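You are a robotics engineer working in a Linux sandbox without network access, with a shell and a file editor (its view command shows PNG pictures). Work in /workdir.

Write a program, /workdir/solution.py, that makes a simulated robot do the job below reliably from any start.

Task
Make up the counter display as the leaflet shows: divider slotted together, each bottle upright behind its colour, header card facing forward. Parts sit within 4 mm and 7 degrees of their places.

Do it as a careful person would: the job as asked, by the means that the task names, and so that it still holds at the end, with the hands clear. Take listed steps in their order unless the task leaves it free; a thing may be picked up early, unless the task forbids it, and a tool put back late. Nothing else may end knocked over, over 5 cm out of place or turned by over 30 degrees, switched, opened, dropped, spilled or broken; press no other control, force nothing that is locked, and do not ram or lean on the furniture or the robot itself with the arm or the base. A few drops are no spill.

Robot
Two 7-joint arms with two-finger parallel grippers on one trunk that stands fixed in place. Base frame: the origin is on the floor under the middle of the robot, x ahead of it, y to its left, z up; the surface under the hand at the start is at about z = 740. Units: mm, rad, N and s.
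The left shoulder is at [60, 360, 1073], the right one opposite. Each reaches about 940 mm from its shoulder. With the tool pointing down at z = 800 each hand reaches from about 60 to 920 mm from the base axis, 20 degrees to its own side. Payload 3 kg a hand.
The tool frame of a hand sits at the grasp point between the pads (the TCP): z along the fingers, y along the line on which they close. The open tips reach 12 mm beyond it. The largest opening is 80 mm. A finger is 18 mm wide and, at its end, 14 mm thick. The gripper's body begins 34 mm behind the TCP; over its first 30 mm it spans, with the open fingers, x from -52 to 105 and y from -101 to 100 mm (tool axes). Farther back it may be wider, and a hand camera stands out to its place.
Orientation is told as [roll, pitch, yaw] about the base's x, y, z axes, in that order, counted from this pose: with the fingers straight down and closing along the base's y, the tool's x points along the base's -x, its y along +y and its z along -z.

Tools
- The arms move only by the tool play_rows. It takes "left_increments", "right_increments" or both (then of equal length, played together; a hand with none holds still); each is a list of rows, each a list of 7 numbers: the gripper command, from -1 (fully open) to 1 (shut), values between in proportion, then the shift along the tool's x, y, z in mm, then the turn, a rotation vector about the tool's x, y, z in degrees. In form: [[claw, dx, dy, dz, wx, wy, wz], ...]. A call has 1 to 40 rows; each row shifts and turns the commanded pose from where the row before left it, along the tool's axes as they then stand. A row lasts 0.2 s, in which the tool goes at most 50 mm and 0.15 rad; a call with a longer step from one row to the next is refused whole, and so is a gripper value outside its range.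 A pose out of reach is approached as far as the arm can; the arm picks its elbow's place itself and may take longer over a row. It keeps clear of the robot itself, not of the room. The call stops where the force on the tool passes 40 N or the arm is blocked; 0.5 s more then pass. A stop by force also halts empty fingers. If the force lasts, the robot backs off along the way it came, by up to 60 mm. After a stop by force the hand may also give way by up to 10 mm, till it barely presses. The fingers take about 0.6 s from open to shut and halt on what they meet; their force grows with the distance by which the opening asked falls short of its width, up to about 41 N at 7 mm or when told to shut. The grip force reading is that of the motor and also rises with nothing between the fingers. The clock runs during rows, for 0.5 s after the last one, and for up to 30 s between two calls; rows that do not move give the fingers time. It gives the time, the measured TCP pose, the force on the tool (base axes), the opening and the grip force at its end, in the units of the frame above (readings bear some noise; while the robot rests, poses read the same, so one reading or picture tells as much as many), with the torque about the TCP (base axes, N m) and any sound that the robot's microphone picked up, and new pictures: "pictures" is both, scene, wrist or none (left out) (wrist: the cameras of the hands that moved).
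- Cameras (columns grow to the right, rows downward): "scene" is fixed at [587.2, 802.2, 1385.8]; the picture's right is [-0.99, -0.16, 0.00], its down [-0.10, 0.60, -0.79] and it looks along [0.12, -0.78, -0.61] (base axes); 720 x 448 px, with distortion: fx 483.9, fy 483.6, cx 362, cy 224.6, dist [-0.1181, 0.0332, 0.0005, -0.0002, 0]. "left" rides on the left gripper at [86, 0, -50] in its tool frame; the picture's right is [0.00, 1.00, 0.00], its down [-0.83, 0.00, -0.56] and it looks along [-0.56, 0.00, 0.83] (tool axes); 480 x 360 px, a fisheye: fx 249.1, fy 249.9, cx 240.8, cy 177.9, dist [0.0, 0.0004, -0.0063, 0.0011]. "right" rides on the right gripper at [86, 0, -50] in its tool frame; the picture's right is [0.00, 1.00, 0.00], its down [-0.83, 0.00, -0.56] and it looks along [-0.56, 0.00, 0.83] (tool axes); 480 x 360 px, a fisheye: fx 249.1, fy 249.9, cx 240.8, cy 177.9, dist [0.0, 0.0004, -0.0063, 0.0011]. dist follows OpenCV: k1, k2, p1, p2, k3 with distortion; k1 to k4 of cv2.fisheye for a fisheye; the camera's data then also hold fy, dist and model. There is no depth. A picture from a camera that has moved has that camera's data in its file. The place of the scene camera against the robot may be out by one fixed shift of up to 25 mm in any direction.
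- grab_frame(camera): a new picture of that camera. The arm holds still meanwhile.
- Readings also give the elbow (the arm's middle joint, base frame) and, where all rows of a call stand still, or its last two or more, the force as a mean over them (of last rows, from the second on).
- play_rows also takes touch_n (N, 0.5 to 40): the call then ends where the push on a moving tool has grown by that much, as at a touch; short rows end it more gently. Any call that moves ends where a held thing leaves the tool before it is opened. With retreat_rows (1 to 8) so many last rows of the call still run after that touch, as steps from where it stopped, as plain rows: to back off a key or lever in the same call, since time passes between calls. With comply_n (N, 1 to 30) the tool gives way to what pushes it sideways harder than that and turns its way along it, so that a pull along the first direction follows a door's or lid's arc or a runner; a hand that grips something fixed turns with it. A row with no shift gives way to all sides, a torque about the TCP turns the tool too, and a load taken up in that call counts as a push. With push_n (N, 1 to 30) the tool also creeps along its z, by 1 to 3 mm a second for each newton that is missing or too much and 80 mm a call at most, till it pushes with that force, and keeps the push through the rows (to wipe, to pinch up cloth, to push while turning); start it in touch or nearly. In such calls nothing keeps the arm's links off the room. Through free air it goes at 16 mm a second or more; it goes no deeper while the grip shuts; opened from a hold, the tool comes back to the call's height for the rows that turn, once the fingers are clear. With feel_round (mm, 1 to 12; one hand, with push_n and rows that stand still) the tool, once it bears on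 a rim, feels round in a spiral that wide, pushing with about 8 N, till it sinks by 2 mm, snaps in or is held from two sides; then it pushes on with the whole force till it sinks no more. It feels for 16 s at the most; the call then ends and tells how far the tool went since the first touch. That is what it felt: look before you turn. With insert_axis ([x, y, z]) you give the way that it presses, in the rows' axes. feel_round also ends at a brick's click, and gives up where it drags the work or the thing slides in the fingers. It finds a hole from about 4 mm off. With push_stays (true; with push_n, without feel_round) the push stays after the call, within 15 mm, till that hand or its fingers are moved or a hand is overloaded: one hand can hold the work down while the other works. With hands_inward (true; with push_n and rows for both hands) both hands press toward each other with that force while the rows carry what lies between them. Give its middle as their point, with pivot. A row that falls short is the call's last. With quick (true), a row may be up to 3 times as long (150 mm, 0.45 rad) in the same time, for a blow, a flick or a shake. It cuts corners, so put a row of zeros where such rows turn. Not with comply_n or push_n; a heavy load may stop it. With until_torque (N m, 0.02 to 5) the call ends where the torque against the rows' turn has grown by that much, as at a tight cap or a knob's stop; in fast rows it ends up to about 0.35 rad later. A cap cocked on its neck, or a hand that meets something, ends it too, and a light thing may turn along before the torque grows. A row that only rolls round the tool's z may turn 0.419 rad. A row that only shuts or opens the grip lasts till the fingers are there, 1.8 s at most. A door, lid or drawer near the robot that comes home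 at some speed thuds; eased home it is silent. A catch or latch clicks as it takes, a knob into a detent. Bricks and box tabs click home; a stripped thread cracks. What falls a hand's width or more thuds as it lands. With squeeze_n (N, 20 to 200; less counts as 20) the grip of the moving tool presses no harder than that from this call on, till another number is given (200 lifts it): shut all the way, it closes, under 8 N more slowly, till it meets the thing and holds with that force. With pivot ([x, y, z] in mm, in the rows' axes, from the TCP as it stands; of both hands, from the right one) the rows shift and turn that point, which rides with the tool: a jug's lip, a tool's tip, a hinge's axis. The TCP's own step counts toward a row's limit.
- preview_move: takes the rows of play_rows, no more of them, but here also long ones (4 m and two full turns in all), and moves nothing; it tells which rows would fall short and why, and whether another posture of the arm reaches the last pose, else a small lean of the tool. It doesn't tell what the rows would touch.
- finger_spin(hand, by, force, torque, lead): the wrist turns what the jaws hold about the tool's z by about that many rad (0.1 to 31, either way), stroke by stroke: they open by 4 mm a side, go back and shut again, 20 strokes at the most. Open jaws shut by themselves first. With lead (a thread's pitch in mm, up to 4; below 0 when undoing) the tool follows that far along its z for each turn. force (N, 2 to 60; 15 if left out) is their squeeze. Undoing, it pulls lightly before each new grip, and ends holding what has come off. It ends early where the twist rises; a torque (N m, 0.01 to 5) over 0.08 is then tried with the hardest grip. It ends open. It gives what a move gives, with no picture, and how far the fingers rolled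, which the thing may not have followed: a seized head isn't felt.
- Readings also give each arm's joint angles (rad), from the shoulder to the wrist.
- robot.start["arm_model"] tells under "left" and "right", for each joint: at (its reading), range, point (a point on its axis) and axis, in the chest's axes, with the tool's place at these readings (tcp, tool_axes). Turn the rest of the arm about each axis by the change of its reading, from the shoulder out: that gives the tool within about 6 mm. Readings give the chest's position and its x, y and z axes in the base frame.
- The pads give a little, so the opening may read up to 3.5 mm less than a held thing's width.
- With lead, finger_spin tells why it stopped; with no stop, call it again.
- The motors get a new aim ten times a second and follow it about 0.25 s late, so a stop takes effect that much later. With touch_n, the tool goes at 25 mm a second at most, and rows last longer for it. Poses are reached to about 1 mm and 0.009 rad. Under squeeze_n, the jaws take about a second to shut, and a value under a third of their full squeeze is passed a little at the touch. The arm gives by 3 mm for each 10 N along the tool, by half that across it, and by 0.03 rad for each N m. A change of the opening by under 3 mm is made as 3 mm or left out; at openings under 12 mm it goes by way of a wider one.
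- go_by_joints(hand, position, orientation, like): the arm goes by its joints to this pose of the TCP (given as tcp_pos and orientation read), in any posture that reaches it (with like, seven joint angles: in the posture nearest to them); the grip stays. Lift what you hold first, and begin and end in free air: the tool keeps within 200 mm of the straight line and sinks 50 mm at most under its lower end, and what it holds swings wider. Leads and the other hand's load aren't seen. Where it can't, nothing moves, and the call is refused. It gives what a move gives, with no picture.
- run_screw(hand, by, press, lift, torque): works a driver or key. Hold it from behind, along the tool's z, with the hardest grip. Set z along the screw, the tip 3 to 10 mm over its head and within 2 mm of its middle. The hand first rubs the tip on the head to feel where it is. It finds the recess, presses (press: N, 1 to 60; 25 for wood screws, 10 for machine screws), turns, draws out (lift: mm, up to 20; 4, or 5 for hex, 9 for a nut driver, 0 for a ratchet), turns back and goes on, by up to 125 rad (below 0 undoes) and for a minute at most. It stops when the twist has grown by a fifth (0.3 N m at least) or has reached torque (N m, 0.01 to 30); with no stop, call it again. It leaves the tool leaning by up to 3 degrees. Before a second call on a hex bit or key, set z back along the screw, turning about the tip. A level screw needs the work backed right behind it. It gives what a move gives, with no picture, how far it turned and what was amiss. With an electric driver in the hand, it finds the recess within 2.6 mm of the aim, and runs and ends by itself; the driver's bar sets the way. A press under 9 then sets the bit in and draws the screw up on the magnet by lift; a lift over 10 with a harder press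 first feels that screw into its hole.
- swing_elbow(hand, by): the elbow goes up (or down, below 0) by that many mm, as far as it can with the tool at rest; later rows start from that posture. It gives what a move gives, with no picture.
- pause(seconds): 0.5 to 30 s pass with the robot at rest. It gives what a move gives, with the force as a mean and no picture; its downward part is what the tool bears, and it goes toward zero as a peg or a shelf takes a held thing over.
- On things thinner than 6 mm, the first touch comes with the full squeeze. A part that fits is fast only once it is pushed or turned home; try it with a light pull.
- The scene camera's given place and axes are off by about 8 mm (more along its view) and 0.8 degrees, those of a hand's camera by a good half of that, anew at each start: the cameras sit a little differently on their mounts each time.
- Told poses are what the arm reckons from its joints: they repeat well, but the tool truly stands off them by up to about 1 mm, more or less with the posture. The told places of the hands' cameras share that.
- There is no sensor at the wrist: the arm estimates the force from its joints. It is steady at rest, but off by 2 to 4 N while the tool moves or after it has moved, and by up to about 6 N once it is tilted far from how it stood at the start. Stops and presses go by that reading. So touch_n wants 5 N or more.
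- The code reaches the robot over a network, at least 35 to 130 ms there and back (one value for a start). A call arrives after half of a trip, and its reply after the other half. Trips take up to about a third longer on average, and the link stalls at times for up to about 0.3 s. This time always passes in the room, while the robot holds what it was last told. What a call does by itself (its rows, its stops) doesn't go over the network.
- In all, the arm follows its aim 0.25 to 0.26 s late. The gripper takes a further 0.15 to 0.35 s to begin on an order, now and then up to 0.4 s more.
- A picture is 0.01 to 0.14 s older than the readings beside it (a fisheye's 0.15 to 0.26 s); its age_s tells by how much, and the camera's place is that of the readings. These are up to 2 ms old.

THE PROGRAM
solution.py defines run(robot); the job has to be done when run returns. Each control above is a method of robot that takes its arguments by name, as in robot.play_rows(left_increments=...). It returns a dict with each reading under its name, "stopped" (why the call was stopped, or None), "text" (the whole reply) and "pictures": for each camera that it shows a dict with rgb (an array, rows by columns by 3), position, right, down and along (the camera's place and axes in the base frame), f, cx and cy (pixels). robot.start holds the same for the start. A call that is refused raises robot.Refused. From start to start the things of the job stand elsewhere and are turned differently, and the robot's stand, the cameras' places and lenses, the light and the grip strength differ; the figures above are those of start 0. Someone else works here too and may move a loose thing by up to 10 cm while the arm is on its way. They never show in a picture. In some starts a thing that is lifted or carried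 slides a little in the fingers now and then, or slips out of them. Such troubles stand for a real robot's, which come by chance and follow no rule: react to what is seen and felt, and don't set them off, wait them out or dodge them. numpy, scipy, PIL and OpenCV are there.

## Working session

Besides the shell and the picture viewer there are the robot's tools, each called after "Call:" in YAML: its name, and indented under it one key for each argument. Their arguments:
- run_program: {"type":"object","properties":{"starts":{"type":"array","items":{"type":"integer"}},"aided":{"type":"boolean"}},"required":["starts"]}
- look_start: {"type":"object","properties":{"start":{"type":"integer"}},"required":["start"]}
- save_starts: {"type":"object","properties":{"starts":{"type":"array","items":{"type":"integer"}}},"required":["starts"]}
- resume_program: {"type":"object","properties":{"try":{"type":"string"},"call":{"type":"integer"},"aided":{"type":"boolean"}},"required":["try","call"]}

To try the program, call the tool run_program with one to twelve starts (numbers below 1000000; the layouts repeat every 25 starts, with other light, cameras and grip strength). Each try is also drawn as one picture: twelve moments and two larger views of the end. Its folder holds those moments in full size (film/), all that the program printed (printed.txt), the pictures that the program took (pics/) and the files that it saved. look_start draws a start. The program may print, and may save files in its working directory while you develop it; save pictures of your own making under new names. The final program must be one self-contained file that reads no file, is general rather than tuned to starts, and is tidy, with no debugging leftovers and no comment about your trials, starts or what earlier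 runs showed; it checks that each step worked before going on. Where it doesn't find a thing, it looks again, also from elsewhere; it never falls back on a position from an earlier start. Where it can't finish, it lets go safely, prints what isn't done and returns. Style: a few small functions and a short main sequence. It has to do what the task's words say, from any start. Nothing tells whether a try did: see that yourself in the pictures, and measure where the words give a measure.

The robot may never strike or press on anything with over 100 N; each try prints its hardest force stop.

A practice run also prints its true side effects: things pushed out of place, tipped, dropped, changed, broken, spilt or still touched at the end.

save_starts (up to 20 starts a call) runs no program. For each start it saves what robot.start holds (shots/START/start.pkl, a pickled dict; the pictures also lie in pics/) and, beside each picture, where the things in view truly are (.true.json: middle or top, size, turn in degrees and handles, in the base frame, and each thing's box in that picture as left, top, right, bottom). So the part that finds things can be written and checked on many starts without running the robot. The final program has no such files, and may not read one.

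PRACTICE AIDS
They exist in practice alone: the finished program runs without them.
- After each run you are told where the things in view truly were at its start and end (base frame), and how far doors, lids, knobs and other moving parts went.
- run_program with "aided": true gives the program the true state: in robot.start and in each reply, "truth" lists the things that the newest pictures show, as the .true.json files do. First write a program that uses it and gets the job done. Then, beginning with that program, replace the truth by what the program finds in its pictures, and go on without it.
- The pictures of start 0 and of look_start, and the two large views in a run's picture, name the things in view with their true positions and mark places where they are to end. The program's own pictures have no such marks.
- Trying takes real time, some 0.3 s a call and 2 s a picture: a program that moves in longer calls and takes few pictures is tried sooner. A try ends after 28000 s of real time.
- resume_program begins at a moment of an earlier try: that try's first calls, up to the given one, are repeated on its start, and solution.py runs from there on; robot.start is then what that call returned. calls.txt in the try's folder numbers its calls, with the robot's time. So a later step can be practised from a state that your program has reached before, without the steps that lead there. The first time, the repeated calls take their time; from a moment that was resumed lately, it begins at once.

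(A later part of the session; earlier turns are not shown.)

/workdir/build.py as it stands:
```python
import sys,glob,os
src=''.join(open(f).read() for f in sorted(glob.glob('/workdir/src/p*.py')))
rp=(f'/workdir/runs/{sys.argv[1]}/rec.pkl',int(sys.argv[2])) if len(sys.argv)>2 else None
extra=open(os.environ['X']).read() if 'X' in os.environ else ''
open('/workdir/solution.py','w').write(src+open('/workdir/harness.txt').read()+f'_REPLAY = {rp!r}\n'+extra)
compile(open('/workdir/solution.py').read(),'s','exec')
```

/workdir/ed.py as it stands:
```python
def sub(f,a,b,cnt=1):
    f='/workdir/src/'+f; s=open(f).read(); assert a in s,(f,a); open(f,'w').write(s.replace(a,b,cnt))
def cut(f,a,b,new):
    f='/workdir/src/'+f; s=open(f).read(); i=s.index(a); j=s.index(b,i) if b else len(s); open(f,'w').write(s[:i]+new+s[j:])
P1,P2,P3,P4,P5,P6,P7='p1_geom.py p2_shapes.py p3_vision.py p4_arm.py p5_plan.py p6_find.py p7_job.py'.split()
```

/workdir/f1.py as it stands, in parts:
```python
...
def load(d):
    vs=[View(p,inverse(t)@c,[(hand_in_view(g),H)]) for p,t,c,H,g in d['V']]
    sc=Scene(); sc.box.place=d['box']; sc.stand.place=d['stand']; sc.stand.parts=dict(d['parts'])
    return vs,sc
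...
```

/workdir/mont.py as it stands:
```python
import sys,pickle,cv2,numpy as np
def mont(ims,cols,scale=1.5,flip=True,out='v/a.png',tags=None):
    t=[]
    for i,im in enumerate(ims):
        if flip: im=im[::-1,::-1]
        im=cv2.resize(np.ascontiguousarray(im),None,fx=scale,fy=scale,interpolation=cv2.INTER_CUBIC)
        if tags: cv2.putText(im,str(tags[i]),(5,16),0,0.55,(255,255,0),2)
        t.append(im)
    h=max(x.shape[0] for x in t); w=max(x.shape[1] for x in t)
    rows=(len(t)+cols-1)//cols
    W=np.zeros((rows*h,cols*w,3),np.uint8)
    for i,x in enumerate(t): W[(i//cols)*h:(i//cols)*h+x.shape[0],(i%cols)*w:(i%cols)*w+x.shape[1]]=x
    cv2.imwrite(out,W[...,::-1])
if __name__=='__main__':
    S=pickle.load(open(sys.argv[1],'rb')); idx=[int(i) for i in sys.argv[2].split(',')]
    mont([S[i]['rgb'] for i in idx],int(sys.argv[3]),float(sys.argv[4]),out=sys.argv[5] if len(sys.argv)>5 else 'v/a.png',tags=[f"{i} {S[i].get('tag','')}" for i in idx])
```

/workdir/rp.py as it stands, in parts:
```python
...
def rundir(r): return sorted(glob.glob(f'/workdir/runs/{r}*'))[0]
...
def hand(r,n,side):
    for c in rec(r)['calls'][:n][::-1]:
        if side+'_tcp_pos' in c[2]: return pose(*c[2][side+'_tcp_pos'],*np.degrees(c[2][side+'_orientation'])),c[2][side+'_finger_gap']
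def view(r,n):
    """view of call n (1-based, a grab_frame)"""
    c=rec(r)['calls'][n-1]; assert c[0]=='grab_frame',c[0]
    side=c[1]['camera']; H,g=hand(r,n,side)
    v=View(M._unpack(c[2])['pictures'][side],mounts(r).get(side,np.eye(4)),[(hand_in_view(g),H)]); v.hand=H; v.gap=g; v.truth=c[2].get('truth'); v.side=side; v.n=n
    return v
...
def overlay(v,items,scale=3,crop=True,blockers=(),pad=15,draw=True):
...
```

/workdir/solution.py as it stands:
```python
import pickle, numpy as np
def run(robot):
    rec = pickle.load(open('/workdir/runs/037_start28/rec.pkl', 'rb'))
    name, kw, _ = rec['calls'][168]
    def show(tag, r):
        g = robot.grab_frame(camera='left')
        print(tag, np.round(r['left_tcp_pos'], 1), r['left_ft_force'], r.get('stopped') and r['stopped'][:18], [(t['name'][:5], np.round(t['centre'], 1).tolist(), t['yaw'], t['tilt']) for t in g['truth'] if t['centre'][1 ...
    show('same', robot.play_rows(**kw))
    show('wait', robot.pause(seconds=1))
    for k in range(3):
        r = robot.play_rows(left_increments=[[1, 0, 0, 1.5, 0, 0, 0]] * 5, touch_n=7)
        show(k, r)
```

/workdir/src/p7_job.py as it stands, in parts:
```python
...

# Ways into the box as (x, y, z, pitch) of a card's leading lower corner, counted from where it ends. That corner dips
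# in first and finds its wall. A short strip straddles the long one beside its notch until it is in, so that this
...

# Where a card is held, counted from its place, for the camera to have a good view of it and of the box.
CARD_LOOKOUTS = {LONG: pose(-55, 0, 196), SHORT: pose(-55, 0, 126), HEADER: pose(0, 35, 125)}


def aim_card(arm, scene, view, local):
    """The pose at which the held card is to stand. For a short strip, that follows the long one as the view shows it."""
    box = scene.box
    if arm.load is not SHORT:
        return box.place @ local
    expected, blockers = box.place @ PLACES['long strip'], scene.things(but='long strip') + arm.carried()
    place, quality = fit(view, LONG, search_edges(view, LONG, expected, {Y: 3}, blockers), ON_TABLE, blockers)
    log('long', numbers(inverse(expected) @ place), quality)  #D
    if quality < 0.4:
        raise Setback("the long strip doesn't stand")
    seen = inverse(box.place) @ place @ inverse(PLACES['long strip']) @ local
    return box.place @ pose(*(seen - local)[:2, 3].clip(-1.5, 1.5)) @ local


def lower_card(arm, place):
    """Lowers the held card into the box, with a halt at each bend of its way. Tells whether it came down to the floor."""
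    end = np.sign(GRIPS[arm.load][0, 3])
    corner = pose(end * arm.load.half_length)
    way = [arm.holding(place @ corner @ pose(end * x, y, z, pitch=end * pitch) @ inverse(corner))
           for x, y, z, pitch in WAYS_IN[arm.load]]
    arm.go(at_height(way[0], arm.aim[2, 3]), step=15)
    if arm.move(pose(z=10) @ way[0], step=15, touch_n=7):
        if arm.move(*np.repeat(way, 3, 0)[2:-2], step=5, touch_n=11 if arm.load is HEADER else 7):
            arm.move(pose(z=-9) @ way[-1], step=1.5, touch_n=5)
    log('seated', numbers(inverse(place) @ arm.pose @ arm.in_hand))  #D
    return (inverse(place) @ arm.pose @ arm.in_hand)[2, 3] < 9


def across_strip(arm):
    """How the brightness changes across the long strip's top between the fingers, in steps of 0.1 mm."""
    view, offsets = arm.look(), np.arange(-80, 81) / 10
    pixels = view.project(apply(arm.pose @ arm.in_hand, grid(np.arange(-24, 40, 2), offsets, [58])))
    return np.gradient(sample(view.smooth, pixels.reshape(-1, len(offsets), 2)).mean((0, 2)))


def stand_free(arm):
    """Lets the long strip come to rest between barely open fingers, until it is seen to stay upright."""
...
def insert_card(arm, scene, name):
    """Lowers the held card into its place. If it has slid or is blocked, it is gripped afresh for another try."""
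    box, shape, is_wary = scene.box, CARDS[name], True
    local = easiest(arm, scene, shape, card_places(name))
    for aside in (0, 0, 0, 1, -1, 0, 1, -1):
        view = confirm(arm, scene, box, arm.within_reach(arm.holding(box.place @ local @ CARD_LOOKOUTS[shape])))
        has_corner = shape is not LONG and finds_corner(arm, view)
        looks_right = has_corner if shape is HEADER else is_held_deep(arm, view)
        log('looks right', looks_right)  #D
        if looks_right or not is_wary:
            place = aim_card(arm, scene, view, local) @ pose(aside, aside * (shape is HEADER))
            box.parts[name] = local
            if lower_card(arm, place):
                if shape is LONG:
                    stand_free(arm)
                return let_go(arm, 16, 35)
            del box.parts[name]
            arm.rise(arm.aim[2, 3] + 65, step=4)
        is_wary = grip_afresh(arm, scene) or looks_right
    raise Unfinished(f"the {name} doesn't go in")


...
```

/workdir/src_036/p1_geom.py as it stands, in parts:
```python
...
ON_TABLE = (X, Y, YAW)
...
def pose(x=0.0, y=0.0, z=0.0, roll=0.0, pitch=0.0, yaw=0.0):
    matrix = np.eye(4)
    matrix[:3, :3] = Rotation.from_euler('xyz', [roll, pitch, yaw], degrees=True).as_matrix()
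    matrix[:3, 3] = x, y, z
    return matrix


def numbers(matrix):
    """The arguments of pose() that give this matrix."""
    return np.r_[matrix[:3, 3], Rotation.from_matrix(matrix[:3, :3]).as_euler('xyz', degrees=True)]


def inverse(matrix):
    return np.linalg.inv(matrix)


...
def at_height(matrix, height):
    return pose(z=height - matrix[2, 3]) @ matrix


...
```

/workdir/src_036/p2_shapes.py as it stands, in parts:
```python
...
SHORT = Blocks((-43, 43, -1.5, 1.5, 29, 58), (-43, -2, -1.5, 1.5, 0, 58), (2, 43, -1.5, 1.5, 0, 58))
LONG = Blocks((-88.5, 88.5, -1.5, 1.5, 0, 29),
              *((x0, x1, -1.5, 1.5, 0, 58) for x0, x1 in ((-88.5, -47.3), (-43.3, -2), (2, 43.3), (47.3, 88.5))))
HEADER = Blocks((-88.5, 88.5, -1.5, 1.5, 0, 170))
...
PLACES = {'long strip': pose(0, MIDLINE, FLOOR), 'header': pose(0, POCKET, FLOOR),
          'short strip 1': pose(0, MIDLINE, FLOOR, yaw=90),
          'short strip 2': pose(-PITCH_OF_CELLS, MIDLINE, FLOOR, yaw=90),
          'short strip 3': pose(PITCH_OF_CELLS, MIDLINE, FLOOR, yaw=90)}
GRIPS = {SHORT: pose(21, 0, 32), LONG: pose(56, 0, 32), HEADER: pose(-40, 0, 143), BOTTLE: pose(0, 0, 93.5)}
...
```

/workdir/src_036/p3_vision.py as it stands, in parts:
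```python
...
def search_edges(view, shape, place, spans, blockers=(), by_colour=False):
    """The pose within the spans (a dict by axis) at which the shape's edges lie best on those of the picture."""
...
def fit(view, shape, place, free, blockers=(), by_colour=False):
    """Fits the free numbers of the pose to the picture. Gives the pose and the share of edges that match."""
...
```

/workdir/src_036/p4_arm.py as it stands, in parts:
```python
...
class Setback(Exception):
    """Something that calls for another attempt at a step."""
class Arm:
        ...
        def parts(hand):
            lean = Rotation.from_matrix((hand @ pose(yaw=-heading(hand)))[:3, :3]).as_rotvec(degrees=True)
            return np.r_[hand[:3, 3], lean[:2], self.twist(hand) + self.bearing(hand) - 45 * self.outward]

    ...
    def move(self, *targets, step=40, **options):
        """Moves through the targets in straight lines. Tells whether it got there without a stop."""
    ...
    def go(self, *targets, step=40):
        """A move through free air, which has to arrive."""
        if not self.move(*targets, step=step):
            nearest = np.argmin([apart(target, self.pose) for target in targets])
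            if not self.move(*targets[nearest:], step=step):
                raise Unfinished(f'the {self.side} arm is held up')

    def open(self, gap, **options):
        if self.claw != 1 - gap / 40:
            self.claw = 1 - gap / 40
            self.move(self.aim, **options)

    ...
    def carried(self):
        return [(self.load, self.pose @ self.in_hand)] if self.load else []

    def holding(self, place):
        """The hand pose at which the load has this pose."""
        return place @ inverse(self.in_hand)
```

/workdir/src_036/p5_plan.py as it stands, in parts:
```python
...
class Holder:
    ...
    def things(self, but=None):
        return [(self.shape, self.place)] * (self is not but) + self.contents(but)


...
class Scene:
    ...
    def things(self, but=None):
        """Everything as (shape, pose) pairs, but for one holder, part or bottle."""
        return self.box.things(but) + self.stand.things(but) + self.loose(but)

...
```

```bash
cd /workdir && python - <<'E'
from ed import *
cut(P7,"# Ways into the box as (x, y, z, pitch)","def across_strip",'''# Where a card is held, counted from its place, for the camera to have a good view of it and of the box.
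CARD_LOOKOUTS = {LONG: pose(-55, 0, 196), SHORT: pose(-55, 0, 126), HEADER: pose(0, 35, 125)}


def way_in(shape, slot):
    """A card's way into the box as (x, y, z, pitch) of its leading lower corner, counted from where that ends.

    That corner dips in first and finds its wall. A short strip straddles the long one beside the notch, and stands it
    upright at the x given as slot before it slides into the notch. The header finds the box's raised back.
    """
    if shape is LONG:
        return [(-5, 0, 54, 4), (-5, 0, 39, 4), (5.5, 0, 39, 4), (5.5, 0, 39, 0), (4.5, 0, 33, 0), (4, 0, 3, 0)]
    if shape is SHORT:
        end = 2.5 + np.clip(slot, -1, 1)
        return [(slot, 9, 61, 4), (slot, 9, 50, 4), (-2.5, 9, 48, 4), (-2.5, 9, 43, 4), (3.5, 9, 43, 4), (3.5, 9, 43, 0),
                (end, 9, 34, 0), (end, 0, 34, 0), (end, 0, 3, 0)]
    return [(-4.5, -2.5, 64, 2), (-4.5, -2.5, 49, 2), (-4.5, 3.5, 49, 2), (-4.5, 3, 42, 2), (3.5, 2.5, 42, 2),
            (3, 2.5, 42, 0), (1.5, 1, 35, 0), (1, 0.5, 3, 0)]


def find_notch(arm, scene, view, local):
    """How far the long strip's notch lies from where it is expected, as x and y of the short strip at this pose in the box."""
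    expected, blockers = scene.box.place @ PLACES['long strip'], scene.things(but='long strip') + arm.carried()
    place, quality = fit(view, LONG, search_edges(view, LONG, expected, {Y: 3}, blockers), ON_TABLE, blockers)
    log('long', numbers(inverse(expected) @ place), quality)  #D
    if quality < 0.4:
        raise Setback("the long strip doesn't stand")
    return (inverse(scene.box.place @ local) @ place @ inverse(PLACES['long strip']) @ local)[:2, 3].clip(-1.5, 1.5)


def lower_card(arm, place, slot):
    """Lowers the held card into the box, with a halt at each bend of its way. Tells whether it came down to the floor."""
    end = np.sign(GRIPS[arm.load][0, 3])
    corner = pose(end * arm.load.half_length)
    way = [arm.holding(place @ corner @ pose(end * x, y, z, pitch=end * pitch) @ inverse(corner))
           for x, y, z, pitch in way_in(arm.load, slot)]
    arm.go(at_height(way[0], arm.aim[2, 3]), step=15)
    if (arm.move(pose(z=10) @ way[0], step=15, touch_n=7)
            and arm.move(*np.repeat(way, 3, 0)[2:-2], step=5, touch_n=11 if arm.load is HEADER else 7)):
        arm.move(pose(z=-9) @ way[-1], step=1.5, touch_n=5)
    log('seated', numbers(inverse(place) @ arm.pose @ arm.in_hand))  #D
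    return (inverse(place) @ arm.pose @ arm.in_hand)[2, 3] < 9


''')
sub(P7,"""            place = aim_card(arm, scene, view, local) @ pose(aside, aside * (shape is HEADER))
            box.parts[name] = local
            if lower_card(arm, place):""","""            slot, notch = find_notch(arm, scene, view, local) if shape is SHORT else (0, aside * (shape is HEADER))
            box.parts[name] = local
            if lower_card(arm, box.place @ local @ pose(aside, notch), slot):""")
E
cat xd.txt; cat xc.txt; cat t19.py | head -30; grep -n -A14 "slipped" runs/037_start25/log.txt | cut -c1-150; grep -n -B3 -A3 "slipped" runs/037_start45/log.txt | cut -c1-150
```

```text
# forced drops (practice only)
import random as _random
_ARMS = {}; _DROP = {'left': None, 'right': None}; _DONE = set(); _WANT = lambda key: True; _KEY = [None]
_ArmInit = Arm.__init__
def _init(self, robot, side):
    _ArmInit(self, robot, side); _ARMS[side] = self
    _random.seed(int(abs(robot.start['left_tcp_pos'][0]) * 10 + robot.start['pictures']['left']['rgb'].sum() % 9973) + _SEED)
Arm.__init__ = _init
_SEED = 0
def _keyed(f):
    def g(arm, scene, key):
        _KEY[0] = key
        try: return f(arm, scene, key)
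        finally: _KEY[0] = None; _DROP[arm.side] = None
    return g
put_card, put_bottle = _keyed(put_card), _keyed(put_bottle)
_getattr = _Recorder.__getattr__
def _dropping(self, name):
    call = _getattr(self, name)
    if name != 'play_rows': return call
    def play(**kw):
        side = 'left' if 'left_increments' in kw else 'right'; arm = _ARMS.get(side); rows = kw[side + '_increments']
        if arm and arm.load and arm.claw == 1 and _KEY[0] is not None and _KEY[0] not in _DONE:
            _DONE.add(_KEY[0])
            if _WANT(_KEY[0]): _DROP[side] = _random.uniform(1, 5.5) - 0.5
        if _DROP[side] is None or not arm.load or arm.claw != 1: return call(**kw)
        k = int(_DROP[side] / 0.2)
        if k >= len(rows):
            _DROP[side] -= len(rows) * 0.2 + 0.5
            return call(**kw)
        _DROP[side] = None; k = max(k, 0); wide = 1 - (arm.gap + 14) / 40
        rows = rows[:k] + [[wide, *row[1:]] for row in rows[k:k + 3]] + [[wide] + [0] * 6] * 2
        call(**{**kw, side + '_increments': rows[:40]})
        reply = call(**{side + '_increments': [[wide, 0, 0, -40, 0, 0, 0]] * 2 + [[1] + [0] * 6]})
        log('FORCED', _KEY[0], reply[side + '_tcp_pos'])
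        return {**reply, 'stopped': 'the held thing left the tool (forced)'}
    return play
_Recorder.__getattr__ = _dropping
# cards only
def fill_row(arm, scene, row): pass
from rp import *
import re
for d in sorted(glob.glob('runs/02[0-5]*')):
    r=d.split('/')[1]
    L=open(d+'/log.txt').read().split('\n')
    for l in L:
        if 'held thing left' in l:
            n=int(l.split()[0]); side={'l':'left','r':'right'}[l.split()[1]]
            try: R=rec(r)
            except Exception as e: print(r,e); continue
            if n>len(R['calls']): print(r,n,'resumed'); continue
            H,g=hand(r,n,side)
            # time since grip
            k=n
            while R['calls'][k-1][2].get(side+'_finger_gap',0)<35 and k>n-12 and not (R['calls'][k-1][0]=='play_rows' and R['calls'][k-1][1].get(side+'_increments',[[1]])[0][0]<1): k-=1
            before={};after={}
            for c in R['calls'][:n-1]:
                for t in c[2].get('truth') or []: before[t['name']]=t
            for c in R['calls'][n:n+22]:
                for t in c[2].get('truth') or []: after[t['name']]=t
            print(r,n,'at',np.round(H[:3,3]),'t',round(R['calls'][n-1][2]['clock']-R['calls'][k][2]['clock'],1),'box',[np.round(t['centre'][:2]).tolist()+[t['yaw']] for t in after.values() if 'display' in t['name'] or 'box' in t['name']][:1])
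            for nm,t in after.items():
                if nm in before and np.linalg.norm(np.subtract(t['centre'],before[nm]['centre']))>10: print('    ',nm,np.round(t['centre']),t['tilt'])
312:316 SETBACK something slipped out of the right hand
313-317   r [604.0 -54.6 990.0 -0.4 0.1 16.6] e [0.1 -0.0 0.5 0.1 -0.1 0.1] g 0.00 F (0.30 0.50 -0.40) 
314-318   r [604.0 -54.6 990.1 -0.4 0.1 16.6] e [-0.1 0.2 -0.1 0.1 -0.1 0.1] g 79.90 F (-0.50 0.40 -0.50) 
315-319   r swing [480.0 -330.0 1080.0 0.0 0.0 -30.0] e [0.1 -0.2 0.1 -0.0 0.1 -0.1] 
316-322   r swing [720.0 -330.0 1080.0 0.0 0.0 -30.0] e [0.3 0.3 -0.2 0.1 0.1 0.0] 
317-325   r swing [720.0 -100.0 1080.0 0.0 0.0 -30.0] e [-0.5 0.6 -0.1 0.1 0.0 0.0] 
318-328   r swing [480.0 -100.0 1080.0 0.0 0.0 -30.0] e [0.1 0.2 -0.4 0.0 0.1 -0.2] 
319-331   r swing [648.4 106.3 1060.0 0.0 0.0 98.4] e [0.2 -0.4 -0.1 0.1 0.3 -0.0] 
320-334   r swing [648.4 106.3 1060.0 0.0 0.0 -70.6] e [-0.0 -0.0 -0.1 -0.1 0.1 0.1] 
321-336   seen white [580.0 -85.0]  1.63
322-336   seen pink [620.0 -305.0]  1.63
323-336   seen orange [730.0 -135.0]  1.57
324-336   seen purple [725.0 -230.0]  1.53
325-336   seen blue [740.0 -290.0]  1.52
326-336   seen pink [900.0 -300.0]  1.49
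457-451 bottle free [0.9 1.1 -0.5 0.5 0.8 0.0] 0.68
458-451 bottle_in_hand [1.0 0.8 -93.5 -0.0 0.0 -0.0] 0.66
459-452   r [621.6 -92.3 967.5 0.0 0.0 -62.9] e [147.1 22.8 -4.4 0.1 0.0 36.3] g 0.00 F (0.20 0.70 0.60) stopped in row 11 (right hand): the held thin
460:452 SETBACK something slipped out of the right hand
461-453   r [708.9 -212.9 990.0 0.1 0.0 -26.6] e [0.0 -0.2 -0.5 -0.1 0.1 0.1] g 0.00 F (-0.20 -0.10 0.70) 
462-454   r [708.9 -212.9 989.9 0.1 0.0 -26.6] e [0.0 -0.2 -0.1 -0.1 0.1 0.0] g 80.00 F (-0.30 0.00 1.10) 
463-455   r swing [480.0 -330.0 1080.0 0.0 0.0 0.0] e [-0.6 -0.1 0.1 0.1 -0.2 0.1] 
```

```bash
cd /workdir && (cat xd.txt; echo "_WANT = lambda key: key not in CARDS and _random.random() < 0.45") > x2.txt && X=x2.txt python build.py
```

```text
(no output)
```

Call:
run_program:
  starts: [28,29,30,31,36,38,39,40]
  aided: true

```text
start 28: the program ran to its end; ended at 913 s after 632 calls; force stops 0; side effects: none; picture: runs/040_start28/film.png
truly, at the start (base frame, mm): counter box middle [620.0, 122.0, 771.0], turned 101.0 degrees; long divider strip middle [747.0, 333.0, 777.0], turned -87.0 degrees; short divider strip middle [582.0, 324.0, 777.0], turned -87.0 degrees; short divider strip middle [637.0, 327.0, 777.0], turned -87.0 degrees; short divider strip middle [692.0, 330.0, 777.0], turned -87.0 degrees; header card middle [800.0, 336.0, 833.0], turned -87.0 degrees; blue display bottle middle [496.0, -132.0, 797.0], turned -148.0 degrees; white display bottle middle [488.0, -215.0, 797.0], turned -98.0 degrees; pink display bottle middle [509.0, -339.0, 797.0], turned -86.0 degrees; orange display bottle middle [639.0, -82.0, 797.0], turned -100.0 degrees; blue display bottle middle [575.0, -327.0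, 797.0], turned -89.0 degrees; white display bottle middle [720.0, -70.0, 797.0], turned -100.0 degrees; orange display bottle middle [715.0, -258.0, 797.0], turned -112.0 degrees; pink display bottle middle [774.0, -321.0, 797.0], turned -95.0 degrees; purple display bottle middle [575.0, -232.0, 797.0], turned -67.0 degrees; strip stand middle [692.0, 330.0, 752.0], turned -87.0 degrees
truly, at the end (base frame, mm): counter box middle [617.0, 101.0, 771.0], turned 131.0 degrees; long divider strip middle [620.0, 103.0, 773.0], turned -50.0 degrees; short divider strip middle [620.0, 103.0, 773.0], turned -139.0 degrees; short divider strip middle [649.0, 69.0, 773.0], turned -138.0 degrees; short divider strip middle [591.0, 137.0, 773.0], turned -138.0 degrees; header card middle [583.0, 72.0, 829.0], turned 131.0 degrees; blue display bottle middle [560.0, 139.0, 801.0], turned 0.0 degrees; white display bottle middle [651.0, 101.0, 801.0], turned 59.0 degrees; pink display bottle middle [681.0, 67.0, 801.0], turned 98.0 degrees; orange display bottle middle [587.0, 105.0, 801.0], turned 55.0 degrees; blue display bottle middle [593.0, 170.0, 801.0], turned 82.0 degrees; white display bottle middle [617.0, 72.0, 801.0], turned 52.0 degrees; orange display bottle middle [622.0, 136.0, 801.0], turned 55.0 degrees; pink display bottle middle [647.0, 37.0, 801.0], turned 77.0 degrees; purple display bottle middle [575.0, -232.0, 797.0], turned -67.0 degrees
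The display is made up.

start 29: the program ran to its end; ended at 597 s after 375 calls; force stops 2, the hardest at 45 N; side effects: none; picture: runs/040_start29/film.png
truly, at the start (base frame, mm): counter box middle [605.0, -41.0, 771.0], turned 46.0 degrees; long divider strip middle [543.0, 309.0, 777.0], turned -69.0 degrees; short divider strip middle [390.0, 249.0, 777.0], turned -69.0 degrees; short divider strip middle [441.0, 269.0, 777.0], turned -69.0 degrees; short divider strip middle [492.0, 289.0, 777.0], turned -69.0 degrees; header card middle [593.0, 329.0, 833.0], turned -69.0 degrees; blue display bottle middle [461.0, -109.0, 797.0], turned -119.0 degrees; white display bottle middle [428.0, -226.0, 797.0], turned -87.0 degrees; pink display bottle middle [421.0, -295.0, 797.0], turned -119.0 degrees; orange display bottle middle [500.0, -200.0, 797.0], turned -114.0 degrees; blue display bottle middle [500.0, -402.0, 797.0], turned -100.0 degrees; white display bottle middle [620.0, -204.0, 797.0], turned -118.0 degrees; orange display bottle middle [679.0, -297.0, 797.0], turned -113.0 degrees; pink display bottle middle [666.0, -390.0, 797.0], turned 55.0 degrees; purple display bottle middle [525.0, -282.0, 797.0], turned -67.0 degrees; strip stand middle [492.0, 289.0, 752.0], turned -69.0 degrees
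truly, at the end (base frame, mm): counter box middle [606.0, -35.0, 771.0], turned 48.0 degrees; long divider strip middle [608.0, -37.0, 773.0], turned 48.0 degrees; short divider strip middle [608.0, -37.0, 773.0], turned 138.0 degrees; short divider strip middle [578.0, -71.0, 773.0], turned -43.0 degrees; short divider strip middle [639.0, -4.0, 773.0], turned 137.0 degrees; header card middle [565.0, 409.0, 830.0], turned -68.0 degrees; blue display bottle middle [636.0, 29.0, 801.0], turned -58.0 degrees; white display bottle middle [388.0, 6.0, 797.0], turned 3.0 degrees; pink display bottle middle [421.0, -295.0, 797.0], turned -119.0 degrees; orange display bottle middle [500.0, -200.0, 797.0], turned -114.0 degrees; blue display bottle middle [500.0, -402.0, 797.0], turned -100.0 degrees; white display bottle middle [575.0, -39.0, 801.0], turned -41.0 degrees; orange display bottle middle [679.0, -297.0, 797.0], turned -113.0 degrees; pink display bottle middle [666.0, -390.0, 797.0], turned 55.0 degrees; purple display bottle middle [525.0, -282.0, 797.0], turned -67.0 degrees; strip stand middle [494.0, 290.0, 752.0], turned -69.0 degrees
Stopped: the right arm is held up.
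Not in the display: the header, 7 of the bottles.

start 30: the program ran to its end; ended at 1020 s after 693 calls; force stops 0; side effects: none; picture: runs/040_start30/film.png
truly, at the start (base frame, mm): counter box middle [770.0, -122.0, 771.0], turned -17.0 degrees; long divider strip middle [790.0, 183.0, 777.0], turned -75.0 degrees; short divider strip middle [631.0, 140.0, 777.0], turned -75.0 degrees; short divider strip middle [684.0, 154.0, 777.0], turned -75.0 degrees; short divider strip middle [737.0, 169.0, 777.0], turned -75.0 degrees; header card middle [842.0, 197.0, 833.0], turned -75.0 degrees; blue display bottle middle [616.0, -237.0, 797.0], turned -125.0 degrees; white display bottle middle [586.0, -332.0, 797.0], turned -52.0 degrees; pink display bottle middle [603.0, -412.0, 797.0], turned -117.0 degrees; orange display bottle middle [698.0, -289.0, 797.0], turned -102.0 degrees; blue display bottle middle [700.0, -502.0, 797.0], turned 42.0 degrees; white display bottle middle [839.0, -297.0, 797.0], turned 73.0 degrees; orange display bottle middle [927.0, -315.0, 797.0], turned -112.0 degrees; pink display bottle middle [815.0, -509.0, 797.0], turned -154.0 degrees; purple display bottle middle [725.0, -382.0, 797.0], turned -67.0 degrees; strip stand middle [737.0, 169.0, 752.0], turned -75.0 degrees
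truly, at the end (base frame, mm): counter box middle [662.0, -56.0, 771.0], turned -18.0 degrees; long divider strip middle [662.0, -59.0, 773.0], turned 162.0 degrees; short divider strip middle [662.0, -59.0, 773.0], turned 85.0 degrees; short divider strip middle [618.0, -45.0, 773.0], turned 79.0 degrees; short divider strip middle [704.0, -74.0, 773.0], turned 71.0 degrees; header card middle [814.0, 281.0, 830.0], turned -74.0 degrees; blue display bottle middle [733.0, -60.0, 801.0], turned -111.0 degrees; white display bottle middle [643.0, -31.0, 801.0], turned -109.0 degrees; pink display bottle middle [602.0, -17.0, 801.0], turned -84.0 degrees; orange display bottle middle [690.0, -46.0, 801.0], turned -81.0 degrees; blue display bottle middle [700.0, -502.0, 797.0], turned 42.0 degrees; white display bottle middle [636.0, -74.0, 801.0], turned 93.0 degrees; orange display bottle middle [821.0, -267.0, 760.0], turned -159.0 degrees; pink display bottle middle [815.0, -509.0, 797.0], turned -154.0 degrees; purple display bottle middle [725.0, -382.0, 797.0], turned -67.0 degrees
Stopped: a grip missed.
Not in the display: the header, 3 of the bottles.

start 31: the program ran to its end; ended at 1734 s after 1123 calls; force stops 0; side effects: none; picture: runs/040_start31/film.png
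truly, at the start (base frame, mm): counter box middle [744.0, 64.0, 771.0], turned 131.0 degrees; long divider strip middle [806.0, 312.0, 777.0], turned -60.0 degrees; short divider strip middle [662.0, 230.0, 777.0], turned -60.0 degrees; short divider strip middle [710.0, 258.0, 777.0], turned -60.0 degrees; short divider strip middle [758.0, 285.0, 777.0], turned -60.0 degrees; header card middle [852.0, 339.0, 833.0], turned -60.0 degrees; blue display bottle middle [674.0, -144.0, 797.0], turned -128.0 degrees; white display bottle middle [660.0, -220.0, 797.0], turned -76.0 degrees; pink display bottle middle [671.0, -306.0, 797.0], turned -53.0 degrees; orange display bottle middle [772.0, -109.0, 797.0], turned -104.0 degrees; blue display bottle middle [776.0, -359.0, 797.0], turned -74.0 degrees; white display bottle middle [886.0, -90.0, 797.0], turned -96.0 degrees; orange display bottle middle [894.0, -226.0, 797.0], turned -83.0 degrees; pink display bottle middle [920.0, -333.0, 797.0], turned -38.0 degrees; purple display bottle middle [775.0, -232.0, 797.0], turned -67.0 degrees; strip stand middle [758.0, 285.0, 752.0], turned -60.0 degrees
truly, at the end (base frame, mm): counter box middle [669.0, -12.0, 771.0], turned 72.0 degrees; long divider strip middle [672.0, -12.0, 773.0], turned 72.0 degrees; short divider strip middle [673.0, -12.0, 773.0], turned 161.0 degrees; short divider strip middle [659.0, -55.0, 773.0], turned 162.0 degrees; short divider strip middle [686.0, 30.0, 773.0], turned 161.0 degrees; header card middle [812.0, 414.0, 830.0], turned -60.0 degrees; blue display bottle middle [690.0, 139.0, 759.0], turned -15.0 degrees; white display bottle middle [687.0, -40.0, 801.0], turned -40.0 degrees; pink display bottle middle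 [631.0, -71.0, 801.0], turned 82.0 degrees; orange display bottle middle [658.0, 16.0, 801.0], turned -7.0 degrees; blue display bottle middle [672.0, 58.0, 801.0], turned -159.0 degrees; white display bottle middle [644.0, -26.0, 801.0], turned 2.0 degrees; orange display bottle middle [701.0, 3.0, 801.0], turned -171.0 degrees; pink display bottle middle [673.0, -83.0, 801.0], turned 77.0 degrees
Stopped: no blue bottle is in sight.
Not in the display: the header, 1 of the bottles.

start 36: the program ran to its end; ended at 656 s after 438 calls; force stops 0; side effects: wj glue is still touched; picture: runs/040_start36/film.png
truly, at the start (base frame, mm): counter box middle [629.0, 162.0, 771.0], turned -16.0 degrees; long divider strip middle [795.0, 375.0, 777.0], turned -62.0 degrees; short divider strip middle [649.0, 298.0, 777.0], turned -62.0 degrees; short divider strip middle [697.0, 324.0, 777.0], turned -62.0 degrees; short divider strip middle [746.0, 350.0, 777.0], turned -62.0 degrees; header card middle [842.0, 400.0, 833.0], turned -62.0 degrees; blue display bottle middle [559.0, -157.0, 797.0], turned -93.0 degrees; white display bottle middle [569.0, -248.0, 797.0], turned -81.0 degrees; pink display bottle middle [562.0, -334.0, 797.0], turned -102.0 degrees; orange display bottle middle [758.0, -68.0, 797.0], turned -98.0 degrees; blue display bottle middle [677.0, -345.0, 797.0], turned -64.0 degrees; white display bottle middle [673.0, -38.0, 797.0], turned -64.0 degrees; orange display bottle middle [798.0, -151.0, 797.0], turned -144.0 degrees; pink display bottle middle [858.0, -257.0, 797.0], turned -88.0 degrees; purple display bottle middle [675.0, -232.0, 797.0], turned -67.0 degrees; strip stand middle [746.0, 350.0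, 752.0], turned -62.0 degrees
truly, at the end (base frame, mm): counter box middle [618.0, 155.0, 771.0], turned -47.0 degrees; long divider strip middle [616.0, 152.0, 773.0], turned -47.0 degrees; short divider strip middle [615.0, 152.0, 773.0], turned 43.0 degrees; short divider strip middle [585.0, 185.0, 773.0], turned 44.0 degrees; short divider strip middle [646.0, 119.0, 773.0], turned 42.0 degrees; header card middle [801.0, 476.0, 830.0], turned -62.0 degrees; blue display bottle middle [559.0, -157.0, 797.0], turned -93.0 degrees; white display bottle middle [569.0, -248.0, 797.0], turned -81.0 degrees; pink display bottle middle [562.0, -334.0, 797.0], turned -102.0 degrees; orange display bottle middle [758.0, -68.0, 797.0], turned -98.0 degrees; blue display bottle middle [677.0, -345.0, 797.0], turned -64.0 degrees; white display bottle middle [368.0, -499.0, 1060.0], turned -92.0 degrees; orange display bottle middle [798.0, -151.0, 797.0], turned -144.0 degrees; pink display bottle middle [858.0, -257.0, 797.0], turned -88.0 degrees
Stopped: there is no free spot on the table.
Stopped: there is no free spot on the table.
Not in the display: the header, 8 of the bottles.

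start 38: the program ran to its end; ended at 1130 s after 782 calls; force stops 0; side effects: wj glue on the floor; picture: runs/040_start38/film.png
truly, at the start (base frame, mm): counter box middle [733.0, -54.0, 771.0], turned -162.0 degrees; long divider strip middle [866.0, 152.0, 777.0], turned -103.0 degrees; short divider strip middle [705.0, 189.0, 777.0], turned -103.0 degrees; short divider strip middle [759.0, 176.0, 777.0], turned -103.0 degrees; short divider strip middle [812.0, 164.0, 777.0], turned -103.0 degrees; header card middle [918.0, 140.0, 833.0], turned -103.0 degrees; blue display bottle middle [731.0, -198.0, 797.0], turned -104.0 degrees; white display bottle middle [649.0, -393.0, 797.0], turned -93.0 degrees; pink display bottle middle [583.0, -437.0, 797.0], turned -78.0 degrees; orange display bottle middle [630.0, -284.0, 797.0], turned -100.0 degrees; blue display bottle middle [700.0, -456.0, 797.0], turned -74.0 degrees; white display bottle middle [801.0, -243.0, 797.0], turned -97.0 degrees; orange display bottle middle [816.0, -344.0, 797.0], turned -99.0 degrees; pink display bottle middle [817.0, -453.0, 797.0], turned -35.0 degrees; purple display bottle middle [725.0, -382.0, 797.0], turned -67.0 degrees; strip stand middle [812.0, 164.0, 752.0], turned -103.0 degrees
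truly, at the end (base frame, mm): counter box middle [629.0, -20.0, 771.0], turned -162.0 degrees; long divider strip middle [628.0, -17.0, 773.0], turned -162.0 degrees; short divider strip middle [628.0, -17.0, 773.0], turned -71.0 degrees; short divider strip middle [670.0, -3.0, 773.0], turned -72.0 degrees; short divider strip middle [585.0, -31.0, 773.0], turned -72.0 degrees; header card middle [812.0, 252.0, 830.0], turned -102.0 degrees; blue display bottle middle [570.0, -60.0, 801.0], turned -146.0 degrees; white display bottle middle [643.0, 12.0, 801.0], turned -117.0 degrees; pink display bottle middle [700.0, -18.0, 801.0], turned -124.0 degrees; orange display bottle middle [614.0, -46.0, 801.0], turned -135.0 degrees; blue display bottle middle [164.0, -359.0, 20.0], turned 137.0 degrees; white display bottle middle [656.0, -32.0, 801.0], turned -53.0 degrees; orange display bottle middle [599.0, -2.0, 801.0], turned -127.0 degrees; pink display bottle middle [817.0, -453.0, 797.0], turned -35.0 degrees; purple display bottle middle [725.0, -382.0, 797.0], turned -67.0 degrees
Stopped: no blue bottle is in sight.
Not in the display: the header, 2 of the bottles.

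start 39: the program ran to its end; ended at 354 s after 226 calls; force stops 0; side effects: none; picture: runs/040_start39/film.png
truly, at the start (base frame, mm): counter box middle [631.0, 3.0, 771.0], turned -16.0 degrees; long divider strip middle [796.0, 160.0, 777.0], turned -100.0 degrees; short divider strip middle [633.0, 189.0, 777.0], turned -100.0 degrees; short divider strip middle [687.0, 179.0, 777.0], turned -100.0 degrees; short divider strip middle [741.0, 169.0, 777.0], turned -100.0 degrees; header card middle [848.0, 150.0, 833.0], turned -100.0 degrees; blue display bottle middle [529.0, -192.0, 797.0], turned -137.0 degrees; white display bottle middle [607.0, -243.0, 797.0], turned -44.0 degrees; pink display bottle middle [604.0, -486.0, 797.0], turned -82.0 degrees; orange display bottle middle [766.0, -148.0, 797.0], turned -91.0 degrees; blue display bottle middle [566.0, -335.0, 797.0], turned 176.0 degrees; white display bottle middle [808.0, -244.0, 797.0], turned -95.0 degrees; orange display bottle middle [743.0, -292.0, 797.0], turned -97.0 degrees; pink display bottle middle [814.0, -422.0, 797.0], turned -83.0 degrees; purple display bottle middle [675.0, -332.0, 797.0], turned -67.0 degrees; strip stand middle [741.0, 169.0, 752.0], turned -100.0 degrees
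truly, at the end (base frame, mm): counter box middle [636.0, 3.0, 771.0], turned -17.0 degrees; long divider strip middle [636.0, -1.0, 773.0], turned -17.0 degrees; short divider strip middle [636.0, -1.0, 773.0], turned 74.0 degrees; short divider strip middle [641.0, 179.0, 777.0], turned -100.0 degrees; short divider strip middle [696.0, 177.0, 777.0], turned -100.0 degrees; header card middle [818.0, 242.0, 830.0], turned -99.0 degrees; blue display bottle middle [529.0, -192.0, 797.0], turned -137.0 degrees; white display bottle middle [607.0, -243.0, 797.0], turned -44.0 degrees; pink display bottle middle [604.0, -486.0, 797.0], turned -82.0 degrees; orange display bottle middle [766.0, -148.0, 797.0], turned -91.0 degrees; blue display bottle middle [566.0, -335.0, 797.0], turned 176.0 degrees; white display bottle middle [808.0, -244.0, 797.0], turned -95.0 degrees; orange display bottle middle [743.0, -292.0, 797.0], turned -97.0 degrees; pink display bottle middle [814.0, -422.0, 797.0], turned -83.0 degrees; purple display bottle middle [675.0, -332.0, 797.0], turned -67.0 degrees
Stopped: the short strip 2 was dropped where the hand has no room.
Not in the display: the short strip 2, the short strip 3, the header, 8 of the bottles.

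start 40: the program ran to its end; ended at 338 s after 222 calls; force stops 0; side effects: none; picture: runs/040_start40/film.png
truly, at the start (base frame, mm): counter box middle [606.0, -11.0, 771.0], turned -138.0 degrees; long divider strip middle [769.0, 160.0, 777.0], turned -99.0 degrees; short divider strip middle [606.0, 186.0, 777.0], turned -99.0 degrees; short divider strip middle [660.0, 177.0, 777.0], turned -99.0 degrees; short divider strip middle [714.0, 169.0, 777.0], turned -99.0 degrees; header card middle [821.0, 152.0, 833.0], turned -99.0 degrees; blue display bottle middle [591.0, -266.0, 797.0], turned -118.0 degrees; white display bottle middle [600.0, -389.0, 797.0], turned -5.0 degrees; pink display bottle middle [522.0, -358.0, 797.0], turned -64.0 degrees; orange display bottle middle [771.0, -181.0, 797.0], turned -106.0 degrees; blue display bottle middle [590.0, -474.0, 797.0], turned -92.0 degrees; white display bottle middle [704.0, -173.0, 797.0], turned -104.0 degrees; orange display bottle middle [823.0, -336.0, 797.0], turned -122.0 degrees; pink display bottle middle [818.0, -484.0, 797.0], turned -44.0 degrees; purple display bottle middle [675.0, -382.0, 797.0], turned -67.0 degrees; strip stand middle [714.0, 169.0, 752.0], turned -99.0 degrees
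truly, at the end (base frame, mm): counter box middle [604.0, -16.0, 771.0], turned -139.0 degrees; long divider strip middle [592.0, -3.0, 745.0], turned -139.0 degrees; short divider strip middle [599.0, -14.0, 776.0], turned -48.0 degrees; short divider strip middle [584.0, 261.0, 769.0], turned 169.0 degrees; short divider strip middle [697.0, 172.0, 777.0], turned -99.0 degrees; header card middle [819.0, 239.0, 830.0], turned -99.0 degrees; blue display bottle middle [591.0, -266.0, 797.0], turned -118.0 degrees; white display bottle middle [600.0, -389.0, 797.0], turned -5.0 degrees; pink display bottle middle [522.0, -358.0, 797.0], turned -64.0 degrees; orange display bottle middle [771.0, -181.0, 797.0], turned -106.0 degrees; blue display bottle middle [590.0, -474.0, 797.0], turned -92.0 degrees; white display bottle middle [704.0, -173.0, 797.0], turned -104.0 degrees; orange display bottle middle [823.0, -336.0, 797.0], turned -122.0 degrees; pink display bottle middle [818.0, -484.0, 797.0], turned -44.0 degrees; purple display bottle middle [675.0, -382.0, 797.0], turned -67.0 degrees
Stopped: the long strip doesn't stand.
Not in the display: the short strip 2, the short strip 3, the header, 8 of the bottles.
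```

```bash
cd /workdir && grep -v -e "  l \[" -e "  r \[" -e swing -e "  seen" runs/040_start40/log.txt | sed -n '/find_card long/,$p' | head -32 | cut -c1-130;  grep -B8 -A3 "seated" runs/040_start40/log.txt | sed -n 14,26p | cut -c1-130; echo; grep -v -e "  l \[" -e "  r \[" -e swing -e "  seen" runs/040_start39/log.txt | tail -22 | cut -c1-130
```

```text
113 find_card long strip [0.2 55.4 8.0 -0.2 0.0 0.0] 0.88
119 confirm stand [697.8 173.8 -99.1] moved [-0.0 0.8 -0.1] 0.84
125 confirm box [609.8 -11.7 -138.4] moved [-0.2 3.1 -0.0] 0.94
125 looks right True
129 seated [4.3 0.5 -0.2 -0.0 0.0 -0.1]
140 tilt (2 2 2)
148 confirm box [603.8 -12.7 -138.2] moved [5.2 -3.2 0.2] 0.98
148 find_card long strip [-0.5 1.2 4.0 0.0 0.0 -0.4] 0.82
153 confirm stand [698.0 173.8 -98.8] moved [-0.0 0.1 0.2] 0.94
153 find_card short strip 1 [-0.6 -110.9 8.0 -1.4 0.0 -0.0] 0.86
159 confirm stand [698.4 173.2 -98.9] moved [0.5 0.5 -0.0] 0.95
165 confirm box [604.1 -13.2 -138.1] moved [0.1 0.6 0.1] 0.98
165 corner 0.90 0.48 0.93 -0.52
165 looks right True
165 long [-0.2 3.9 0.0 0.0 0.0 -0.2] 0.77
168 seated [-2.0 9.0 47.3 0.1 3.9 0.1]
174 from side [0.6 -0.4 0.3] 0.93 near [0.6 -0.4 0.3] 0.92
177 confirm box [604.0 -13.4 -138.2] moved [0.2 0.0 -0.1] 0.98
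177 corner -0.00 1.10 0.94 -0.51
177 looks right True
177 long [0.8 -1.9 0.0 0.0 0.0 -0.4] 0.47
181 seated [1.0 -0.1 2.6 -0.2 0.0 0.3]
189 confirm box [605.5 -14.8 -138.8] moved [-0.2 2.0 -0.6] 0.98
189 find_card short strip 1 [5.1 -3.5 4.0 0.0 0.0 91.4] 0.77
194 confirm stand [697.7 173.6 -98.9] moved [-0.4 -0.7 -0.0] 0.96
194 find_card short strip 2 [-0.6 -55.6 8.0 -1.3 0.0 0.0] 0.85
200 confirm stand [698.0 172.9 -98.8] moved [0.7 0.4 0.0] 0.93
206 confirm box [605.2 -14.7 -138.8] moved [0.2 -0.2 -0.0] 0.97
206 corner 0.20 1.15 1.02 -0.50
206 looks right True
206 long [-0.3 -1.0 0.0 0.0 0.0 -0.3] 0.38
206 SETBACK the long strip doesn't stand
163   l [579.1 15.0 901.8 0.0 0.1 -48.2] e [-0.5 -0.3 0.3 -0.1 -0.2 -0.3] g 3.00 F (-2.70 0.00 -1.20) 
165 confirm box [604.1 -13.2 -138.1] moved [0.1 0.6 0.1] 0.98
165 corner 0.90 0.48 0.93 -0.52
165 looks right True
165 long [-0.2 3.9 0.0 0.0 0.0 -0.2] 0.77
166   l [624.4 -22.9 901.9 -0.0 4.1 -48.1] e [-0.5 -0.2 0.4 0.1 -0.0 0.1] g 3.00 F (-0.80 -0.90 0.00) 
167   l [624.4 -22.9 848.3 -0.0 4.1 -48.1] e [-0.2 0.8 -0.1 0.1 -0.1 0.1] g 3.00 F (-2.90 -1.70 -0.50) 
168   l [617.5 -28.7 778.8 -0.0 0.1 -48.1] e [-3.5 9.0 42.8 0.1 3.9 0.1] g 3.00 F (-1.60 0.90 -0.70) stopped in row 13 (left hand)
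168 seated [-2.0 9.0 47.3 0.1 3.9 0.1]
169   l [622.0 -20.2 886.6 0.1 4.0 -48.0] e [-1.0 -0.6 0.1 -0.0 0.0 0.0] g 3.00 F (-2.90 -1.00 -1.70) 
170   l [536.9 77.7 980.0 0.0 0.0 -55.6] e [-0.3 0.1 -0.7 0.0 0.0 0.2] g 3.00 F (-1.80 -0.40 -0.70) 
171   r swing [346.3 -79.8 1000.0 0.0 -30.0 44.4] e [-0.5 0.2 0.1 -0.0 -0.1 -0.0] 
--

150 confirm box [638.0 0.7 -15.8] moved [5.4 -0.2 0.5] 0.94
150 find_card long strip [-0.8 -5.1 4.0 0.0 0.0 0.0] 0.61
155 confirm stand [695.2 178.0 -99.5] moved [-0.5 0.9 0.4] 0.95
155 find_card short strip 1 [1.5 -110.3 8.0 -0.7 0.0 -0.0] 0.85
161 confirm stand [695.1 176.9 -99.8] moved [1.1 0.1 -0.3] 0.89
167 confirm box [638.4 0.6 -15.9] moved [0.4 0.1 -0.1] 0.97
167 corner 0.20 -2.45 1.28 -0.68
167 looks right True
167 long [-0.5 -1.1 0.0 0.0 0.0 0.1] 0.68
171 seated [1.9 -1.2 -0.4 0.0 0.1 0.1]
179 confirm box [638.4 2.0 -16.4] moved [-0.4 1.3 -0.6] 0.98
179 find_card short strip 1 [0.8 -3.3 4.0 0.0 0.0 91.6] 0.71
184 confirm stand [696.9 177.6 -99.5] moved [-1.0 1.6 0.3] 0.96
184 find_card short strip 2 [-0.1 -55.6 8.0 -1.0 0.0 0.0] 0.75
190 confirm stand [696.9 176.7 -99.6] moved [0.9 0.2 -0.1] 0.94
194 SETBACK something slipped out of the left hand
220 fallen [1020.0 -420.0 740.0 0.0 0.0 90.0] 0.60
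224 confirm short strip 2 [1015.7 -423.9 92.9] moved [-3.9 4.3 2.9] 0.60
224 sides (0.53 0.58)
224 pinch [478.8 472.4 533.0 536.6]
224 STOPPED the short strip 2 was dropped where the hand has no room
226 cpu 32.59
```

```bash
cd /workdir && for d in runs/034* runs/037* runs/040*; do echo -n "$d "; grep -m1 -B1 "looks right" $d/log.txt | head -1 | sed -e 's/confirm box \[[^]]*\]//' | tr '\n' ' '; grep -m1 " long \[" $d/log.txt | cut -d' ' -f3-4; done; python - <<'E'
from rp import *
ims=[]
for r,n in (('040_start40',125),('037_start28',126)):
    v=view(r,n)
    l=[x for x in open(rundir(r)+'/log.txt') if x.startswith(f'{n} confirm')][0]
    x,y,yaw=map(float,l.split('[')[1].split(']')[0].split())
    ims.append(overlay(v,[(BOX,pose(x,y,TABLE,yaw=yaw))],5,blockers=[(LONG,v.hand@inverse(GRIPS[LONG]))]))
    ims.append(overlay(v,[(BOX,pose(x,y,TABLE,yaw=yaw))],5,draw=False))
mont(ims,4,1,True,'/workdir/v/a.png')
E
```

```text
runs/034_start10 125  moved [-0.1 -0.1 -0.0] 0.97 [-0.2 -0.4
runs/034_start21 125  moved [-0.0 0.8 -0.0] 0.97 [-0.3 0.6
runs/034_start3 129  moved [-0.3 0.8 -0.5] 0.94 [0.8 1.5
runs/034_start9 164  moved [-0.2 -0.1 0.1] 0.95 [-0.7 0.5
runs/037_start25 125  moved [-0.3 -0.0 -0.3] 0.97 [-0.5 1.1
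runs/037_start26 125  moved [-1.4 0.9 -0.2] 0.96 [-0.6 -1.7
runs/037_start27 148  moved [-1.5 -1.3 -0.3] 0.86 [-0.3 -1.7
runs/037_start28 126  moved [-0.2 1.4 -1.0] 0.92 [0.4 1.7
runs/037_start32 141  moved [0.2 -0.0 0.0] 0.98 [0.4 0.3
runs/037_start33 102  moved [0.0 0.4 0.0] 0.97 [-0.4 1.2
runs/037_start34 164  moved [0.1 -0.1 -0.1] 0.94 [-0.7 -0.6
runs/037_start35 125  moved [-0.1 0.4 0.1] 0.97 [-0.6 2.0
runs/037_start37 125  moved [-0.2 0.4 0.0] 0.98 [-0.4 0.5
runs/037_start45 125  moved [-0.6 -0.3 0.1] 0.97 [-0.6 0.3
runs/037_start46 133  moved [-0.4 0.9 -0.1] 0.96 [-0.2 1.5
runs/037_start49 125  moved [0.4 0.4 0.3] 0.97 [-0.5 -0.8
runs/040_start28 129  moved [0.1 -0.1 0.0] 0.97 [0.7 0.7
runs/040_start29 104  moved [0.7 1.9 -0.1] 0.88 [0.5 1.6
runs/040_start30 151  moved [1.9 -1.0 0.1] 0.90 [0.4 0.2
runs/040_start31 153  moved [-1.0 -0.7 -0.2] 0.97 [-0.2 -1.3
runs/040_start36 151  moved [-2.2 -0.7 -1.0] 0.97 [-0.4 -1.3
runs/040_start38 146  moved [-0.1 0.4 -0.0] 0.90 [-0.3 0.6
runs/040_start39 127  moved [2.5 -1.7 0.0] 0.96 [-0.5 -1.1
runs/040_start40 125  moved [-0.2 3.1 -0.0] 0.94 [-0.2 3.9
```

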